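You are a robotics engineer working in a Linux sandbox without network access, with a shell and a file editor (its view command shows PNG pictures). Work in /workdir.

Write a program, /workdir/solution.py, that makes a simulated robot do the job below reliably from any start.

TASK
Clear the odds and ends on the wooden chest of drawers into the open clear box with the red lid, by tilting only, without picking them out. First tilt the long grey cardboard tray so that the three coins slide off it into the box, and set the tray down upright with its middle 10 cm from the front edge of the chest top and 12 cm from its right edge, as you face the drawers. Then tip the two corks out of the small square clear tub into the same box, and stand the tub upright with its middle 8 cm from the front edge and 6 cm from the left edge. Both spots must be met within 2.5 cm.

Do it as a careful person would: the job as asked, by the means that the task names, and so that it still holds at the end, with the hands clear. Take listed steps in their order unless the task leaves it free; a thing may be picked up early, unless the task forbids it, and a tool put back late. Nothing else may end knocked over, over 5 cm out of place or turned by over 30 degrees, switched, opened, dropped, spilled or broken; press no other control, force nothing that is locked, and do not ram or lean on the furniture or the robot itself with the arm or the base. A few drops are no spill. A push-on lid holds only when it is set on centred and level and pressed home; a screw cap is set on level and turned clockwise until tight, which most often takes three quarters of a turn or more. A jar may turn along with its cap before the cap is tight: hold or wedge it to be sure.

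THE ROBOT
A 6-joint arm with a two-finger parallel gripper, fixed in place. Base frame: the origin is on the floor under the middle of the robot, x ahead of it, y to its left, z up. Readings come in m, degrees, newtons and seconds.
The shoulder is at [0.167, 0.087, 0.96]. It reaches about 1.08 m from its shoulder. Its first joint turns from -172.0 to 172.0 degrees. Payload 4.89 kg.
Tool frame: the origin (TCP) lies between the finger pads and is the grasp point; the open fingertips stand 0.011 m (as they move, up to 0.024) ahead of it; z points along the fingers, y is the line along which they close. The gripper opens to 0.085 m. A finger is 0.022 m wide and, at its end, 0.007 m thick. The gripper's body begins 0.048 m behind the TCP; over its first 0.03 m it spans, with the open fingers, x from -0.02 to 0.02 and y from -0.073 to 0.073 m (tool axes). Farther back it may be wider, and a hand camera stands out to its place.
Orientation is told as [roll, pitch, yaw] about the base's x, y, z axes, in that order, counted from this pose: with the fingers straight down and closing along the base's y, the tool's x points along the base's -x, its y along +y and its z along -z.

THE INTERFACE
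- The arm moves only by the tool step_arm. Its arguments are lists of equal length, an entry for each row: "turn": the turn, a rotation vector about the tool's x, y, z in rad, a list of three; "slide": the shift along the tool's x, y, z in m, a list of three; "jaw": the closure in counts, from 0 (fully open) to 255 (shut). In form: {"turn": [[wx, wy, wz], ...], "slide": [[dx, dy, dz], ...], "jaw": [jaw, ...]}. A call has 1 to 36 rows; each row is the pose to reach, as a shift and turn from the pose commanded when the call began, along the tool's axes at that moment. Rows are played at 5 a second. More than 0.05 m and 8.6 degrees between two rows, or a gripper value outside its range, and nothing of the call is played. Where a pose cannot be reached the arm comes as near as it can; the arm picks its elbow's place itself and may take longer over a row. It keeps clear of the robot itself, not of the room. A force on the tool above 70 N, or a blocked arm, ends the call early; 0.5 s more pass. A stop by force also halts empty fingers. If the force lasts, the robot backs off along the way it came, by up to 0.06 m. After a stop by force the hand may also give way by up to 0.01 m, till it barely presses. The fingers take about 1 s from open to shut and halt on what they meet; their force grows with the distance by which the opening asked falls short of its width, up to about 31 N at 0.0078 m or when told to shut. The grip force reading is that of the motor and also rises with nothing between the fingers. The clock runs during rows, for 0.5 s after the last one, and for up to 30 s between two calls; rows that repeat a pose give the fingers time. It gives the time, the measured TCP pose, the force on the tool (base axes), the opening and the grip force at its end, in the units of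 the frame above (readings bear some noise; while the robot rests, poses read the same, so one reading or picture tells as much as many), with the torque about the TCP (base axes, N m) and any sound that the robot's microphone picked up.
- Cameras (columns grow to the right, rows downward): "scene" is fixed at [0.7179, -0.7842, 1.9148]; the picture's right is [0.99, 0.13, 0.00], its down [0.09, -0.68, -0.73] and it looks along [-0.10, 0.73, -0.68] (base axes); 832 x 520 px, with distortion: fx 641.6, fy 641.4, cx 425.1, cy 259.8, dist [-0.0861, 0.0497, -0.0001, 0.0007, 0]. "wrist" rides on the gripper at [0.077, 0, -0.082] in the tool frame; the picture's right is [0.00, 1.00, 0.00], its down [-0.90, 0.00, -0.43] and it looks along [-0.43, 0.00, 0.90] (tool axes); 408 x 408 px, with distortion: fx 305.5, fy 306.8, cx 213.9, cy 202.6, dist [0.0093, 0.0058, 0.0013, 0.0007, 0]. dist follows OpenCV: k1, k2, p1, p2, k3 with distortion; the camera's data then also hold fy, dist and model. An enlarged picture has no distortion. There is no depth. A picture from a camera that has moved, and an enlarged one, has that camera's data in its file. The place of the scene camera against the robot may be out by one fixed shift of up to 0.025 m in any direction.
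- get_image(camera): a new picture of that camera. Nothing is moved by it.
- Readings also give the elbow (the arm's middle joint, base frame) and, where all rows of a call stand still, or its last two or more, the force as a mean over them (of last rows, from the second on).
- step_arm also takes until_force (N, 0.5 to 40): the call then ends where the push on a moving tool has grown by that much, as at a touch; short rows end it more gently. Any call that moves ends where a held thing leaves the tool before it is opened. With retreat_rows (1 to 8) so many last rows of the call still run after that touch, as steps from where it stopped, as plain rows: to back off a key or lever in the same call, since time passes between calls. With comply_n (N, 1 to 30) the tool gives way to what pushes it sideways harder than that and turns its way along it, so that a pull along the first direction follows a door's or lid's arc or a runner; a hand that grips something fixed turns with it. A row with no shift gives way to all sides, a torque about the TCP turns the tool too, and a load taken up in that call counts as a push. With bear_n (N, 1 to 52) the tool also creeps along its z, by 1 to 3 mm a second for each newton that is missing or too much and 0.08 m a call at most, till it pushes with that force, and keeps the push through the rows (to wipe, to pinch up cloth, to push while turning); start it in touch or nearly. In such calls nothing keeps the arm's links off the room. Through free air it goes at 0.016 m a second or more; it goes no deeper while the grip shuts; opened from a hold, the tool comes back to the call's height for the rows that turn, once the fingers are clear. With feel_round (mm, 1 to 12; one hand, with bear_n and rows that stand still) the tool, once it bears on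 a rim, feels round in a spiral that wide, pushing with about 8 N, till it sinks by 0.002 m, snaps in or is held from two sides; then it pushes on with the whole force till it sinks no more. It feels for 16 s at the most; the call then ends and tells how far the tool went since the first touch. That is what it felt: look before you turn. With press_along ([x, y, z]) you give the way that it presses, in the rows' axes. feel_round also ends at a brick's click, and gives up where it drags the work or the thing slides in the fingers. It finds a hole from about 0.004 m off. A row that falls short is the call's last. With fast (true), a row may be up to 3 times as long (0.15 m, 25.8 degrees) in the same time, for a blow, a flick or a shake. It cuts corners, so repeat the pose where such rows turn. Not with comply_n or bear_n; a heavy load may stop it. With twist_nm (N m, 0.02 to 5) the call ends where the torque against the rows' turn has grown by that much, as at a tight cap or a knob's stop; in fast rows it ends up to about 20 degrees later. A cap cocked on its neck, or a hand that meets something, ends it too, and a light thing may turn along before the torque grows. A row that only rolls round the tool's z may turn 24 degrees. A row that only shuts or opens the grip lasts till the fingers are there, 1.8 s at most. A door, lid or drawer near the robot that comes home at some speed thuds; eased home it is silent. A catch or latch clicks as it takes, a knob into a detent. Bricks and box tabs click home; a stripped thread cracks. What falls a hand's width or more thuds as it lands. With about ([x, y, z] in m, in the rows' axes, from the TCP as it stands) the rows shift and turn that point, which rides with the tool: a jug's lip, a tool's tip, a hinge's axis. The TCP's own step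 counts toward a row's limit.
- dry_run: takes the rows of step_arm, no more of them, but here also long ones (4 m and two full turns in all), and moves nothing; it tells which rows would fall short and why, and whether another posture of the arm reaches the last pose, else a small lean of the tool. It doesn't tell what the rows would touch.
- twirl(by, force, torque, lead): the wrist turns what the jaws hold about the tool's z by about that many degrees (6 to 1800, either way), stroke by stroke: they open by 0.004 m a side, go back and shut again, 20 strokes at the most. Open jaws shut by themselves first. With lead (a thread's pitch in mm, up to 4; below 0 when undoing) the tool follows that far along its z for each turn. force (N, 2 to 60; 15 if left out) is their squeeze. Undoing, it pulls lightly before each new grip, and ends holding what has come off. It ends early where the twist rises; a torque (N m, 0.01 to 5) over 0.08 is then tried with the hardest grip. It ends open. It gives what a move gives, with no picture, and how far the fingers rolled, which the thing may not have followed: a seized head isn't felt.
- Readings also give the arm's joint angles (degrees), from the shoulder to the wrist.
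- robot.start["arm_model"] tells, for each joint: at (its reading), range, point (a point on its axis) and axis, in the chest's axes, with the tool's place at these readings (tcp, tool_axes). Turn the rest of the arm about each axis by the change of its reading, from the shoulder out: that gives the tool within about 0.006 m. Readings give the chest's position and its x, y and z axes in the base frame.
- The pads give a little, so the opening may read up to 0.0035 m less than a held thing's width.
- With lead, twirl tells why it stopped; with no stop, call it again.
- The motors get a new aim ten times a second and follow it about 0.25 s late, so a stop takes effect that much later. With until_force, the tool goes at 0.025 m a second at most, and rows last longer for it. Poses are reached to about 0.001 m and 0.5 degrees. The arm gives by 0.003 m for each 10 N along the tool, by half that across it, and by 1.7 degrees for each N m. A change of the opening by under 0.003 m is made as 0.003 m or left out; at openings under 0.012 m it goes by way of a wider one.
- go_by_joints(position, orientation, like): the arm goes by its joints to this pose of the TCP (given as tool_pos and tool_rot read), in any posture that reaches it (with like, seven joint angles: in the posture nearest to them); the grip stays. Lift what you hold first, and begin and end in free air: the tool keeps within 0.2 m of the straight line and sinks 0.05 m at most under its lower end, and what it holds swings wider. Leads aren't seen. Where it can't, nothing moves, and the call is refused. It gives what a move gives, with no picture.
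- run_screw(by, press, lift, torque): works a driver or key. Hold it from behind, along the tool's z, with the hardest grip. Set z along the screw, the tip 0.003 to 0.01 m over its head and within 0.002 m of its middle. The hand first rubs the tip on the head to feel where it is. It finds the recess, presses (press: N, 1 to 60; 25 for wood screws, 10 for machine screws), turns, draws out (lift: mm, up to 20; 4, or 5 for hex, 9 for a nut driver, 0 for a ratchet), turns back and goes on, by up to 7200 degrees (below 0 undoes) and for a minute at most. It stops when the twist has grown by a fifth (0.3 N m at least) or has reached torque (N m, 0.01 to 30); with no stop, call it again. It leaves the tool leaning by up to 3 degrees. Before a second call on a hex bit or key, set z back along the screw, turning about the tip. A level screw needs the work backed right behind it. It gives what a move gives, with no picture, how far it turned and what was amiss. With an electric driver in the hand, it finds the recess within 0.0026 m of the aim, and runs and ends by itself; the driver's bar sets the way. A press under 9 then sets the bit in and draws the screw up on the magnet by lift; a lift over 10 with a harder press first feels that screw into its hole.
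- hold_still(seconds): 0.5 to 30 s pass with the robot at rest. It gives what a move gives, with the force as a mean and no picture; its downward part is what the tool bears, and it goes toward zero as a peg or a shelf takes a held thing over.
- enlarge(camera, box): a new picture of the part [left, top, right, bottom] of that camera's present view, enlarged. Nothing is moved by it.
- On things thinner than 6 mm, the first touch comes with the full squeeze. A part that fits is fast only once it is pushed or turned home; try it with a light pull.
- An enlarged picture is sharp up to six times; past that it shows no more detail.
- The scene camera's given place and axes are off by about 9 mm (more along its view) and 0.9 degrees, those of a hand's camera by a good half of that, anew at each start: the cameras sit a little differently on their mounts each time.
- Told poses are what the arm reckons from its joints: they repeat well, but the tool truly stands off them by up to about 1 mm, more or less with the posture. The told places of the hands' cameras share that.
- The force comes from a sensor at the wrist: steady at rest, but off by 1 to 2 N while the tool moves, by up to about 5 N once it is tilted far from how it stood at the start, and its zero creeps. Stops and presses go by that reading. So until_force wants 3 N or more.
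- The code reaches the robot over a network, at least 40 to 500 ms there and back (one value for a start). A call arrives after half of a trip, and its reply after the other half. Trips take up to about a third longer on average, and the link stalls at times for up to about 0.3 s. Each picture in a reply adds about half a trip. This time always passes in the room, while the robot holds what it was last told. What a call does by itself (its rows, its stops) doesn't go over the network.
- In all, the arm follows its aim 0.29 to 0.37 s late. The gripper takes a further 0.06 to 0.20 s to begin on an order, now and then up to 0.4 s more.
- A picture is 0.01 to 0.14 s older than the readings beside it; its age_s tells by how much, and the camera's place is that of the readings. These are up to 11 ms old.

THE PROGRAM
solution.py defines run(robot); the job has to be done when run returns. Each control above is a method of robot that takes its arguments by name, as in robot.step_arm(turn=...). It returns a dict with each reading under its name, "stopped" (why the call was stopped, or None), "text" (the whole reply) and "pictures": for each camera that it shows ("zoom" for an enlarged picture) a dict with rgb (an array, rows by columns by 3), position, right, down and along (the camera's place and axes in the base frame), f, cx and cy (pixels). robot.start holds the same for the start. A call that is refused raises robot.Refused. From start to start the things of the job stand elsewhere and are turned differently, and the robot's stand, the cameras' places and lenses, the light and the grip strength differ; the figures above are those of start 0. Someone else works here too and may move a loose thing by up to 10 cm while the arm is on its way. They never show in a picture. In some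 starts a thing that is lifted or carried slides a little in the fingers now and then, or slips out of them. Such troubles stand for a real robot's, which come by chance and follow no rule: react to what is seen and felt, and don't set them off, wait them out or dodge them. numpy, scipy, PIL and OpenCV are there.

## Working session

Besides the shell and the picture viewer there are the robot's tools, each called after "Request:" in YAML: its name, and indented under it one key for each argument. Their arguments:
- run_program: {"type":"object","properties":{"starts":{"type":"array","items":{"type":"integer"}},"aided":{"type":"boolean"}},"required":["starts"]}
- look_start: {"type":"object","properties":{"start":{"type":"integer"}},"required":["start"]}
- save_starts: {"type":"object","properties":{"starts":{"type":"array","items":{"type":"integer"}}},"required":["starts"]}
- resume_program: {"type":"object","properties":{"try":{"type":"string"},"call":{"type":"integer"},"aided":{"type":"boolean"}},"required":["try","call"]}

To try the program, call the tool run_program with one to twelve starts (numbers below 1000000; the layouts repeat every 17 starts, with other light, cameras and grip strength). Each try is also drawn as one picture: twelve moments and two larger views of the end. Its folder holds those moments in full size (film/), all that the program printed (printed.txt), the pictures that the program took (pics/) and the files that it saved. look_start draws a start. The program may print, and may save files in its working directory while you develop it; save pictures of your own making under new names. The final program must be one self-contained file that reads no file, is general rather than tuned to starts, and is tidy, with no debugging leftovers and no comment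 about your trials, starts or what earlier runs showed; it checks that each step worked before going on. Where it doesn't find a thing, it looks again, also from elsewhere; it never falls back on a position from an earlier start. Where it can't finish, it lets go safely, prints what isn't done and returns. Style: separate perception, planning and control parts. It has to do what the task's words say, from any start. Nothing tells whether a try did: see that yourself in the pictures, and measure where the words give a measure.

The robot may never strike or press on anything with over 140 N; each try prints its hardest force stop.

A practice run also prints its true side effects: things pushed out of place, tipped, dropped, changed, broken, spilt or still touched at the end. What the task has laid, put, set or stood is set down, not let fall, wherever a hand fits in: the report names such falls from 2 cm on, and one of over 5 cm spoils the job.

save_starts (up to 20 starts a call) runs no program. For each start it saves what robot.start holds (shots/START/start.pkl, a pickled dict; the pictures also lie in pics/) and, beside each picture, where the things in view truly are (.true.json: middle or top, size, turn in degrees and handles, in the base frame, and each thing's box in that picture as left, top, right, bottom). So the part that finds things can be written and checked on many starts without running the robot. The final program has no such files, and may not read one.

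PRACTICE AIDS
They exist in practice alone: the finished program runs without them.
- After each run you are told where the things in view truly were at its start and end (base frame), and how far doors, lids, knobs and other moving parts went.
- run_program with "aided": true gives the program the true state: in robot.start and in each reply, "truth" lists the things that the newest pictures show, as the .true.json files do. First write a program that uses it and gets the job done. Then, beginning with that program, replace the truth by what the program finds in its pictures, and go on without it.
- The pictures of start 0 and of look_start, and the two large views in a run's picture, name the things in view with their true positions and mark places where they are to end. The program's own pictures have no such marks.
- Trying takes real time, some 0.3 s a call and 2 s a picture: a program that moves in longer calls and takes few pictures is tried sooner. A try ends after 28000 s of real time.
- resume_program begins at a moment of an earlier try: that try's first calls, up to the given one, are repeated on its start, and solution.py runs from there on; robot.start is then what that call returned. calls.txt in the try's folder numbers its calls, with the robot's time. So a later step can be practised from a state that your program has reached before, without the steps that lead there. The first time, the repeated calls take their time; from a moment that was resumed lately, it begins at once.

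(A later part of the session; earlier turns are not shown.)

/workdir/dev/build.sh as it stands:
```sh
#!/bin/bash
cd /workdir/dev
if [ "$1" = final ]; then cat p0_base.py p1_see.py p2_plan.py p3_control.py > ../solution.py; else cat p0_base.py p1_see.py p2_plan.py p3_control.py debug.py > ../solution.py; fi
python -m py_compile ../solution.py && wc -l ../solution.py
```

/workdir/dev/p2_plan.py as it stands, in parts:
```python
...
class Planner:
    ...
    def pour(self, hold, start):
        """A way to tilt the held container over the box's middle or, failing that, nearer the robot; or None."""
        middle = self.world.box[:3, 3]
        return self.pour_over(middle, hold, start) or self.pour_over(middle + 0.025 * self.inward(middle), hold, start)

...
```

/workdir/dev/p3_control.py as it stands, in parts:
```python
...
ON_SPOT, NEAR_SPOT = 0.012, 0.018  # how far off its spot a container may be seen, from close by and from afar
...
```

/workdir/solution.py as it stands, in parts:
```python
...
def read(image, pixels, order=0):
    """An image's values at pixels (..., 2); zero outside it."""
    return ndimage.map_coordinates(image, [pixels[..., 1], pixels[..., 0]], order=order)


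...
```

```bash
cd /workdir; sed -n 930,1376p solution.py
```

```text
            return frame(lips, yaws, tilts) @ to_tool

        firsts = heading(self.world.box) + np.arange(0, 360, 15) * DEG
        rolls = self.arm.solve(frame(aim, firsts) @ to_tool)[1] - self.arm.solve(start[None])[1]
        options = sorted(((abs(roll) + abs(swing)) / (75 * DEG), first, swing)
                         for first, roll in zip(firsts, rolls) for swing in np.arange(-90, 91, 15) * DEG)
        best = None
        for cost, first, swing in options:
            if best and cost >= best.cost:
                break
            yaws = first + swing * swung
            if self.spare_reach(poses_at(yaws, floor)) < LEAST_REACH:
                continue
            stack = np.concatenate([poses_at(yaws, np.full(len(tilts), height)) for height in heights])
            tight = (self.gaps(stack, obstacles, hold, True) < ROOM).reshape(len(heights), -1)
            if tight[-1].any():
                continue
            least = np.maximum(heights[0] + 0.01 * np.maximum.accumulate(tight[::-1]).sum(0), floor)
            lip_heights = np.max(least - 0.05 * abs(tilts[:, None] - tilts), 1)
            poses = poses_at(yaws, lip_heights)
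            cost += self.strain(poses, obstacles, hold)
            cost += (lip_heights[tilts >= 90 * DEG].mean() - heights[0]) / 0.02
            if np.isfinite(cost) and (best is None or cost < best.cost):
                best = Pour(poses, cost)
        return best

    def set_down(self, hold, place, liked_heading):
        """(cost, tool pose) for standing the held container at a place, turned so that all is clear."""
        obstacles = Obstacles(self.world, hold.kind)
        best = (np.inf, None)
        square = heading(self.world.chest)
        for yaw in square + np.arange(0, 360, 15) * DEG:
            tool = hold.tool_for(frame(place, yaw))
            cost = (abs(wrap(yaw - liked_heading)) / (90 * DEG) + abs(wrap(yaw - square, np.pi / 2)) / (30 * DEG)
                    + self.strain(self.descent(tool), obstacles, hold))
            if cost < best[0]:
                best = (cost, tool)
        return best

    def exposure(self, path):
        """The cost of carrying a load along a path: its length, and much more beyond the chest's edge."""
        if path is None:
            return np.inf
        places = carry(inverse(self.world.chest), path[:, :3, 3])
        return np.linalg.norm(np.diff(places, axis=0), axis=1) @ np.where(places[1:, 0] < 0.04, 20, 4)

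    def grip(self, kind, pouring):
        """The best way to take a container that lets the rest be done: (hold, tool pose), or None."""
        obstacles = Obstacles(self.world, kind)
        best, least = None, np.inf
        for (rank, lean), side in product(enumerate(kind.leans), range(kind.sides)):
            container = self.world.things[kind] @ frame(yaw=2 * np.pi * side / kind.sides)
            hold = Hold.leaning(kind, lean * DEG)
            tool = hold.tool_for(container)
            way_down = self.descent(tool)
            cost = 0.5 * rank + self.strain(way_down, obstacles)
            if cost < least:
                cost += self.set_down(hold, self.world.spot(kind), heading(container))[0]
            if cost < least and pouring:
                pour = self.pour(hold, tool)
                cost += pour.cost if pour else np.inf
                if cost < least:
                    cost += self.exposure(self.route(way_down[0], pour.poses[0], hold))
            if cost < least:
                best, least = (hold, tool), cost
        return best

    def way_back(self, pour, hold):
        """The pour backwards, a little higher if the arm allows, as the hold may have slid."""
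        obstacles = Obstacles(self.world, hold.kind)
        options = [raised(pour.poses[::-1], height) for height in (0.02, 0.01, 0.03, 0, 0.045)]
        return min(options, key=lambda poses: self.strain(poses, obstacles, hold))

# ======================================================================================
# Control: the steps of the job, and what is done when one goes wrong
# ======================================================================================

FREE_SPEED, CARRY_SPEED, CLOSE_SPEED = 0.2, 0.1, 0.06
ROW_TIME, ROWS = 0.2, 24
METRES_PER_COUNT = 0.000335
ON_SPOT, NEAR_SPOT = 0.012, 0.018  # how far off its spot a container may be seen, from close by and from afar
ATTEMPTS = 6

# Until the chest is measured, its top is taken to reach this far before, behind and beside the box.
BEFORE_BOX, BEHIND_BOX, BESIDE_BOX = 0.17, 0.28, 0.3

# Where the hand's camera looks down from: shift to the left of the middle, and height over the chest.
LOOKOUTS = (((0.06, 0.54), (-0.05, 0.54)), ((0.18, 0.48), (-0.18, 0.48)), ((0.12, 0.38), (-0.12, 0.38)))


def tool_pose(reading):
    """The tool's pose from the robot's readings."""
    roll, pitch, yaw = np.array(reading["tool_rot"]) * DEG
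    return frame(reading["tool_pos"], yaw, pitch, roll) @ frame(pitch=np.pi)


class Driver:
    """Moves the arm and the fingers."""

    def __init__(self, robot):
        self.robot, self.reading, self.jaw = robot, robot.start, 0

    @property
    def pose(self):
        return tool_pose(self.reading)

    @property
    def opening(self):
        return self.reading["opening"]

    def gripping(self):
        """Whether something keeps the fingers from the opening asked."""
        return self.jaw > 0 and self.opening > FULLY_OPEN - self.jaw * METRES_PER_COUNT + 0.0008

    def play(self, poses, **options):
        """One call of rows; tells whether it was stopped."""
        rows = inverse(self.pose) @ poses
        self.reading = self.robot.step_arm(turn=Rotation.from_matrix(rows[:, :3, :3]).as_rotvec().tolist(),
                                           slide=rows[:, :3, 3].tolist(), jaw=[self.jaw] * len(rows), **options)
        return bool(self.reading["stopped"])

    def set_opening(self, opening):
        self.jaw = round((FULLY_OPEN - opening) / METRES_PER_COUNT)
        self.play(np.array([self.pose] * 3))

    def follow(self, path, speed, turn_speed=35 * DEG, **options):
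        """Goes smoothly along a path; tells whether it was stopped on the way."""
        path = np.concatenate([self.pose[None], path])
        turns = Rotation.from_matrix(path[:, :3, :3])
        steps = np.maximum(np.linalg.norm(np.diff(path[:, :3, 3], axis=0), axis=1) / speed,
                           (turns[:-1].inv() * turns[1:]).magnitude() / turn_speed)
        times = np.append(0, np.cumsum(steps + 1e-6))
        calls = int(times[-1] / (ROWS * ROW_TIME)) + 1
        count = int(times[-1] / calls / ROW_TIME) + 3
        pace = np.minimum(np.minimum(np.arange(1, count + 1), np.arange(count, 0, -1)), 3)
        for call in range(calls):
            at = np.minimum((call + np.cumsum(pace) / pace.sum()) / calls, 1) * times[-1]
            rows = frame(np.stack([np.interp(at, times, path[:, axis, 3]) for axis in range(3)], 1))
            rows[:, :3, :3] = Slerp(times, turns)(at).as_matrix()
            if self.play(rows, **options):
                return True
        return False


class Eyes:
    """Takes pictures, and keeps the calibration of the hand's camera."""

    def __init__(self, robot):
        self.robot, self.offset = robot, np.zeros(6)
        self.mount = inverse(tool_pose(robot.start)) @ View(robot.start["pictures"]["wrist"]).camera

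    def take(self, camera):
        return View(self.robot.get_image(camera=camera)["pictures"][camera])

    def tool_of(self, told):
        """The tool's pose for a view of the hand's camera as told."""
        return told.camera @ inverse(self.mount)

    def calibrated(self, told):
        return told.moved(offset_frame(self.offset))

    def beyond_hand(self, told, opening):
        """The calibrated view with the hand in it counted as unseen."""
        return self.calibrated(told).without(*finger_solids(self.tool_of(told), opening))


class Job:
    """The steps of the job, each checked by sight or touch."""

    def __init__(self, robot):
        self.driver, self.eyes, self.arm = Driver(robot), Eyes(robot), Arm(robot.start)
        self.world = self.hold = None
        self.grip_opening = {kind: kind.grip_opening for kind in KINDS}
        self.emptied = set()
        self.lookouts = cycle(LOOKOUTS)

    @property
    def planner(self):
        return Planner(self.arm, self.world)

    # ---- moving

    def move(self, path, speed, turn_speed=35 * DEG, **options):
        """Follows a path on which nothing is to be touched or lost."""
        stopped = self.driver.follow(path, speed, turn_speed, **options)
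        if self.hold and not self.driver.gripping():
            kind, self.hold = self.hold.kind, None
            raise Upset(f"the {kind.name} slipped out of the fingers")
        if stopped:
            raise Upset("the hand was stopped on its way")
        if np.linalg.norm(self.driver.pose[:3, 3] - path[-1, :3, 3]) > 0.008:
            raise Upset("the hand fell short of its aim")

    def travel(self, tool):
        """Goes to a tool pose by a free route."""
        path = self.planner.route(self.driver.pose, tool, self.hold)
        if path is None:
            raise Upset("no free way was found")
        self.move(path, CARRY_SPEED if self.hold else FREE_SPEED)

    def rise(self):
        """Takes the hand straight up, clear of what stands under it."""
        pose = self.driver.pose
        if pose[2, 3] < self.world.top + HOVER + 0.02:
            self.driver.follow(self.planner.descent(pose)[::-1], CLOSE_SPEED, until_force=10)

    # ---- looking

    def look_down(self, lookouts):
        """Pictures of the chest from these lookouts, with the camera as told."""
        chest, views = self.world.chest, []
        for shift, height in lookouts:
            across = self.world.width / 2 + shift
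            eye, target = carry(chest, [(0.07, across, height), (0.13, across, 0)])
            tool = self.planner.lookout(eye, target, self.eyes.mount, heading(chest))
            if tool is not None and self.planner.route(self.driver.pose, tool) is not None:
                self.travel(tool)
                views.append(self.eyes.take("wrist"))
        return views

    def spot_box(self):
        """The box's rough pose from its lid, with the arm swung aside until a camera shows it."""
        start, pivot = self.driver.pose, frame(self.arm.base)
        for swing in np.array([0, 30, -30, 60, -60]) * DEG:
            if swing:
                self.move(between(self.driver.pose, pivot @ frame(yaw=swing) @ inverse(pivot) @ start), FREE_SPEED)
            for camera in ("scene", "wrist"):
                box = find_lid(self.eyes.take(camera))
                if box is not None and np.linalg.norm(box[:3, 3] - self.arm.base) < 1.2:
                    return box
        raise Failed("the box with the red lid was not found")

    def find_chest(self):
        """Measures the chest and calibrates the hand's camera; returns the pictures that did it."""
        box = self.spot_box()
        away = box[:2, 3] - self.arm.base[:2]
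        corner = frame(box[:3, 3], np.arctan2(away[1], away[0])) @ frame((-BEFORE_BOX, -BESIDE_BOX, 0))
        self.world, views = World(corner, 2 * BESIDE_BOX, BEFORE_BOX + BEHIND_BOX, box), []
        for lookouts in LOOKOUTS:
            views += self.look_down(lookouts)
            measured = measure_chest(views, [self.eyes.tool_of(view) for view in views], self.arm.base)
            if measured:
                self.world, self.eyes.offset = measured
                return views
        raise Failed("the edges of the chest top were not found")

    def take_stock(self, told, kinds):
        """Finds the box, the clutter and the containers in views from above; tells whether the box
        and these kinds were all there."""
        world, views = self.world, [self.eyes.beyond_hand(view, FULLY_OPEN) for view in told]
        box = find_box(views, world) if views else None
        if box is None:
            return False
        world.box, world.things = box, {}
        world.clutter = find_clutter(views, world)
        for kind in KINDS:
            pose = find_container(views, world, kind)
            if pose is not None:
                world.things[kind] = pose
        return all(kind in world.things for kind in kinds)

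    def survey(self, kinds):
        """Looks down from one pair of lookouts after another till the box and these kinds are found."""
        views = []
        for _ in LOOKOUTS:
            views += self.look_down(next(self.lookouts))
            if self.take_stock(views, kinds):
                return
        raise Failed("the box or a container was not found standing on the chest")

    def check_box(self, view):
        """Follows the box if a close view shows it elsewhere; tells whether it did."""
        was, box = self.world.box, recheck_box(view, self.world)
        if box is None:
            raise Upset("the box is not where it was")
        self.world.box = box
        return box is not was

    def look_at(self, kind, near):
        """Finds a standing container from close by, and whether it is empty."""
        told = self.eyes.take("wrist")
        view = self.eyes.beyond_hand(told, self.driver.opening)
        pose = find_container([view], self.world, kind, near, lift=0.004)
        if pose is None:
            raise Upset(f"the {kind.name} is not where it was")
        self.world.things[kind] = pose
        return pose, not holds_load(view, kind, pose)

    def look_at_hold(self):
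        """Follows the held container's slide in the fingers, and the box; tells whether either has
        moved, and whether the container is empty."""
        told, (kind, was) = self.eyes.take("wrist"), (self.hold.kind, self.hold.pose)
        tool = self.eyes.tool_of(told)
        pose = find_in_hand(self.eyes.calibrated(told), tool, kind, was)
        slid = pose is not None and apart(pose, was, kind.length) > 0.008
        if slid:
            self.hold = Hold(kind, pose)
        view, container = self.eyes.beyond_hand(told, self.driver.opening), tool @ self.hold.pose
        box_moved = self.check_box(view.without(container_solid(kind, container, 0.003)))
        return slid or box_moved, not holds_load(view, kind, container)

    # ---- handling

    def pick_up(self, kind):
        """Takes a container across its width and lifts it. One that cannot be poured from where it
        stands is taken in any way, so that it gets to its spot first."""
        for _ in range(3):
            grip = self.planner.grip(kind, pouring=kind not in self.emptied)
            if grip is None and self.off_spot(kind) > NEAR_SPOT:
                grip = self.planner.grip(kind, pouring=False)
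            if grip is None:
                raise Upset(f"no way was found to take the {kind.name}")
            hold, tool = grip
            self.travel(self.planner.descent(tool)[0])
            container, _ = self.look_at(kind, tool @ hold.pose)
            if apart(container, tool @ hold.pose, kind.length) < 0.015:
                break
        way_down = self.planner.descent(hold.tool_for(container))
        self.move(way_down, CLOSE_SPEED, until_force=6)
        if apart(self.look_at(kind, container)[0], container, kind.length) > 0.006:
            raise Upset(f"the {kind.name} is not squarely between the fingers")
        self.driver.set_opening(self.grip_opening[kind])
        if not self.driver.gripping() or abs(self.driver.opening - kind.width) > 0.007:
            raise Upset(f"the fingers missed the {kind.name}")
        self.grip_opening[kind] = min(self.grip_opening[kind], self.driver.opening - PAD_GIVE)
        self.hold = hold
        self.move(way_down[::-1], CLOSE_SPEED)
        self.look_at_hold()

    def pour(self):
        """Tilts the held container over the box and back, if its hold allows; tells whether it is empty then."""
        for _ in range(3):
            pour = self.planner.pour(self.hold, self.driver.pose)
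            if pour is None:
                return False
            self.travel(pour.poses[0])
            if not self.look_at_hold()[0]:
                break
        else:
            raise Upset("things did not come to rest over the box")
        self.move(pour.poses, CARRY_SPEED, 25 * DEG)
        self.move(self.planner.way_back(pour, self.hold), CARRY_SPEED)
        return self.look_at_hold()[1]

    def set_down(self, place):
        """Stands the held container at a place; returns where it is seen to stand and whether it is empty."""
        kind = self.hold.kind
        for _ in range(3):
            tool = self.planner.set_down(self.hold, place, heading(self.driver.pose @ self.hold.pose))[1]
            if tool is None:
                raise Upset(f"there is no room to stand the {kind.name}")
            way_down = self.planner.descent(tool)
            self.travel(way_down[0])
            if not self.look_at_hold()[0]:
                break
        self.move(way_down[way_down[:, 2, 3] > tool[2, 3] + 0.02], CLOSE_SPEED)
        self.world.things[kind] = tool @ self.hold.pose
        self.let_go(raised(tool, -0.015))
        self.move(way_down[way_down[:, 2, 3] > self.driver.pose[2, 3] - 0.001][::-1], CLOSE_SPEED)
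        return self.look_at(kind, self.world.things[kind])

    def let_go(self, lowest):
        """Lowers the held container until it touches, at most to this tool pose, and opens."""
        self.driver.follow(between(self.driver.pose, lowest), 0.01, until_force=4)
        self.driver.set_opening(FULLY_OPEN)
        self.hold = None

    def off_spot(self, kind):
        """How far from its spot a container was last seen."""
        return np.linalg.norm((self.world.things[kind][:3, 3] - self.world.spot(kind))[:2])

    def empty_and_stand(self, kind):
        """One go at emptying a container and standing it on its spot; tells whether both are done."""
        self.pick_up(kind)
        if kind not in self.emptied and (self.pour() or self.pour()):
            self.emptied.add(kind)
        if not self.set_down(self.world.spot(kind))[1]:
            self.emptied.discard(kind)
        return kind in self.emptied and self.off_spot(kind) < ON_SPOT

    def free_hand(self):
        """Stands what is held back where it was taken from, and leaves the hand open and clear."""
        if self.hold:
            try:
                place = self.world.things[self.hold.kind][:3, 3]
                tool = self.planner.set_down(self.hold, place, heading(self.driver.pose @ self.hold.pose))[1]
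                if tool is not None:
                    self.travel(self.planner.descent(tool)[0])
                    self.move(self.planner.descent(tool)[:-3], CLOSE_SPEED, until_force=6)
            except Upset as upset:
                print(f"Note: {upset}.")
        if self.hold:
            self.let_go(raised(self.driver.pose, self.world.top - self.driver.pose[2, 3]))
        if self.driver.jaw:
            self.driver.set_opening(FULLY_OPEN)
        if self.world:
            self.rise()

    def clear(self, kind):
        """Empties a container and stands it on its spot, beginning anew after any upset."""
        known = kind in self.world.things
        for _ in range(ATTEMPTS):
            try:
                if not known:
                    self.survey([kind])
                known = True
                if self.empty_and_stand(kind):
                    return
            except Upset as upset:
                print(f"Note: {upset}; looking again.")
                known = False
                self.free_hand()
        raise Failed(f"the {kind.name} could not be emptied and stood on its spot")

    def undone(self):
        """What is left of the job, in words."""
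        left = []
        for kind in KINDS:
            if kind not in self.emptied:
                left.append(f"tipping the {kind.load} out of the {kind.name}")
            if not (self.world and kind in self.world.things and self.off_spot(kind) < NEAR_SPOT):
                left.append(f"standing the {kind.name} on its spot")
        return left

    def work(self):
        """The whole job, with a last look from above at where both containers stand."""
        self.take_stock(self.find_chest(), KINDS)
        for kind in KINDS:
            self.clear(kind)
        for _ in range(2):
            self.survey(KINDS)
            astray = [kind for kind in KINDS if self.off_spot(kind) > NEAR_SPOT]
            if not astray:
                break
            for kind in astray:
                self.clear(kind)


def run(robot):
    job = Job(robot)
    try:
        job.work()
    except (Failed, Upset, robot.Refused) as trouble:
        print(f"Stopping: {trouble}.")
        job.free_hand()
    undone = job.undone()
    print(f"Not done: {'; '.join(undone)}." if undone else "Done.")
```

```bash
cd /workdir/dev; export OMP_NUM_THREADS=1; time python t_replay.py 013 29,30 none 2>&1 | tail -30; time python t_plan2.py 2>&1 | tail -30
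```

```text
013 29 none chest 4 far 2 farsup 89 near 2 nearsup 86 hand 3 tilt 1
013 30 none chest 1 far 3 farsup 80 near 3 nearsup 85 hand 2 tilt 1
0 tray 1 lean 45 head 90 75 142 set 90 t 1.5 0.3 0.2
   lip [ 55.  48.  38.  28.  18.   8.  -5. -18. -25. -15.] spare [167. 136.  50.  16.  38. 104. 184. 235. 257. 247.]
   route [235.  92.  94.] [217.  92. 132.] [205.  92. 157.] [181. 129. 150.] [157. 166. 142.] [141. 190. 137.]
   route [141. 190. 137.] [141. 190. 137.] [127. 164. 137.] [107. 125. 137.] [100. 112. 137.] [100. 112.  94.]
0 tub 1 lean 55 head 0 -30 -98 set 0 t 2.4 0.3 0.2
   lip [65. 55. 45. 35. 28. 25. 26. 39. 52. 65.] spare [228. 202. 114.  56.  43.  78. 139. 181. 210. 207.]
   route [ 72. 470.  93.] [ 74. 459. 101.] [ 81. 425. 125.] [ 87. 390. 150.] [ 96. 369. 154.] [120. 329. 138.]
   route [120. 329. 138.] [120. 367. 153.] [112. 406. 147.] [ 96. 460. 125.] [ 80. 513. 104.] [ 72. 540.  93.]
1 tray 1 lean 45 head 90 90 146 set 90 t 1.6 0.3 0.3
   lip [ 55.  48.  38.  35.  25.  12.  -1. -14. -25. -15.] spare [131. 120.  62.  47.  80. 149. 228. 280. 302. 291.]
   route [250.  92.  94.] [240.  98. 102.] [210. 114. 126.] [180. 131. 149.] [170. 149. 152.] [170. 186. 137.]
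   route [170. 186. 137.] [170. 186. 137.] [140. 155. 137.] [120. 133. 137.] [100. 112. 137.] [100. 112.  94.]
1 tub 1 lean 55 head 0 -15 -60 set 0 t 4.4 0.4 0.2
   lip [65. 55. 45. 35. 25. 25. 16. 29. 42. 55.] spare [316. 283. 208. 142. 100.  84.  95.  84.  65.  29.]
   route [ 72. 470.  93.] [ 77. 458. 100.] [ 91. 423. 122.] [104. 388. 143.] [114. 365. 158.] [114. 315. 138.]
   route [114. 315. 138.] [114. 365. 158.] [104. 405. 143.] [ 91. 459. 123.] [ 78. 513. 103.] [ 72. 540.  93.]
2 tray 1 lean 45 head 90 90 146 set 90 t 2.0 0.3 0.3
   lip [ 55.  48.  38.  35.  25.  12.  -1. -14. -25. -15.] spare [121. 115.  63.  54.  91. 163. 244. 299. 324. 316.]
   route [250.  92.  94.] [240.  98. 102.] [210. 114. 126.] [180. 131. 149.] [170. 149. 152.] [170. 186. 137.]
   route [170. 186. 137.] [170. 186. 137.] [140. 155. 137.] [120. 133. 137.] [100. 112. 137.] [100. 112.  94.]
2 tub 1 lean 55 head 0 -30 -64 set 0 t 5.2 0.4 0.2
   lip [65. 55. 45. 35. 28. 25. 16. 29. 42. 55.] spare [294. 265. 201. 146. 109.  94.  97.  82.  58.  23.]
   route [ 72. 470.  93.] [ 74. 459. 101.] [ 81. 425. 125.] [ 87. 390. 150.] [ 96. 369. 154.] [120. 329. 138.]
   route [120. 329. 138.] [120. 367. 153.] [112. 406. 147.] [ 96. 460. 125.] [ 80. 513. 104.] [ 72. 540.  93.]
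real	0m31.515s
user	0m53.304s
sys	0m3.656s

real	0m21.438s
user	0m20.649s
sys	0m0.784s
```

```bash
cd /workdir/dev; python - <<'E'
s=open('p3_control.py').read()
s=s.replace("""        if kind not in self.emptied and (self.pour() or self.pour()):
""","""        if kind not in self.emptied and any(self.pour() for _ in range(POURS)):
""")
s=s.replace("ATTEMPTS = 6\n","ATTEMPTS, POURS = 6, 2              # goes at each container, and tilts in each go\n")
s=s.replace("ON_SPOT, NEAR_SPOT = 0.012, 0.018  # how far","ON_SPOT, NEAR_SPOT = 0.012, 0.018  # how far")
s=s.replace("ATTEMPTS, POURS = 6, 2              #","ATTEMPTS, POURS = 6, 2             #")
if not s.startswith("\n\n"): s="\n"+s
open('p3_control.py','w').write(s)
s=open('p2_plan.py').read()
if not s.startswith("\n\n"): s="\n"+s
open('p2_plan.py','w').write(s)
E
./build.sh final; grep -n -B4 -A2 "^# =====" ../solution.py | head -60; grep -n "POURS" ../solution.py; awk 'length>120' ../solution.py; python -m pyflakes ../solution.py 2>&1 | head; cp ../solution.py /workdir/dev/final_candidate.py
```

```text
1378 ../solution.py
137-        across = kind.from_side if kind.side == "right" else self.width - kind.from_side
138-        return carry(self.chest, [(kind.from_front, across, 0)])[0]
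139-
140-
141:# ======================================================================================
142-# Perception: outlines of known shapes are matched to colour edges in the pictures
143:# ======================================================================================
144-
145-# The step in each colour channel that counts as a full edge.
--
657-    radii = np.rint(np.arange(*COIN_RADII, 2 * step) / step)
658-    return patch > 0.7 or any(roundness(light, seen, radius).max() > 0.58 for radius in radii)
659-
660-
661:# ======================================================================================
662-# Planning: grips, pours, set-downs and routes that are in reach and clear of the room
663:# ======================================================================================
664-
665-TIP_GAP = 0.003                 # between the fingertips and the chest top
--
1001-        options = [raised(pour.poses[::-1], height) for height in (0.02, 0.01, 0.03, 0, 0.045)]
1002-        return min(options, key=lambda poses: self.strain(poses, obstacles, hold))
1003-
1004-
1005:# ======================================================================================
1006-# Control: the steps of the job, and what is done when one goes wrong
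1007:# ======================================================================================
1008-
1009-FREE_SPEED, CARRY_SPEED, CLOSE_SPEED = 0.2, 0.1, 0.06
1013:ATTEMPTS, POURS = 6, 2             # goes at each container, and tilts in each go
1306:        if kind not in self.emptied and any(self.pour() for _ in range(POURS)):
python3.13: No module named pyflakes
```

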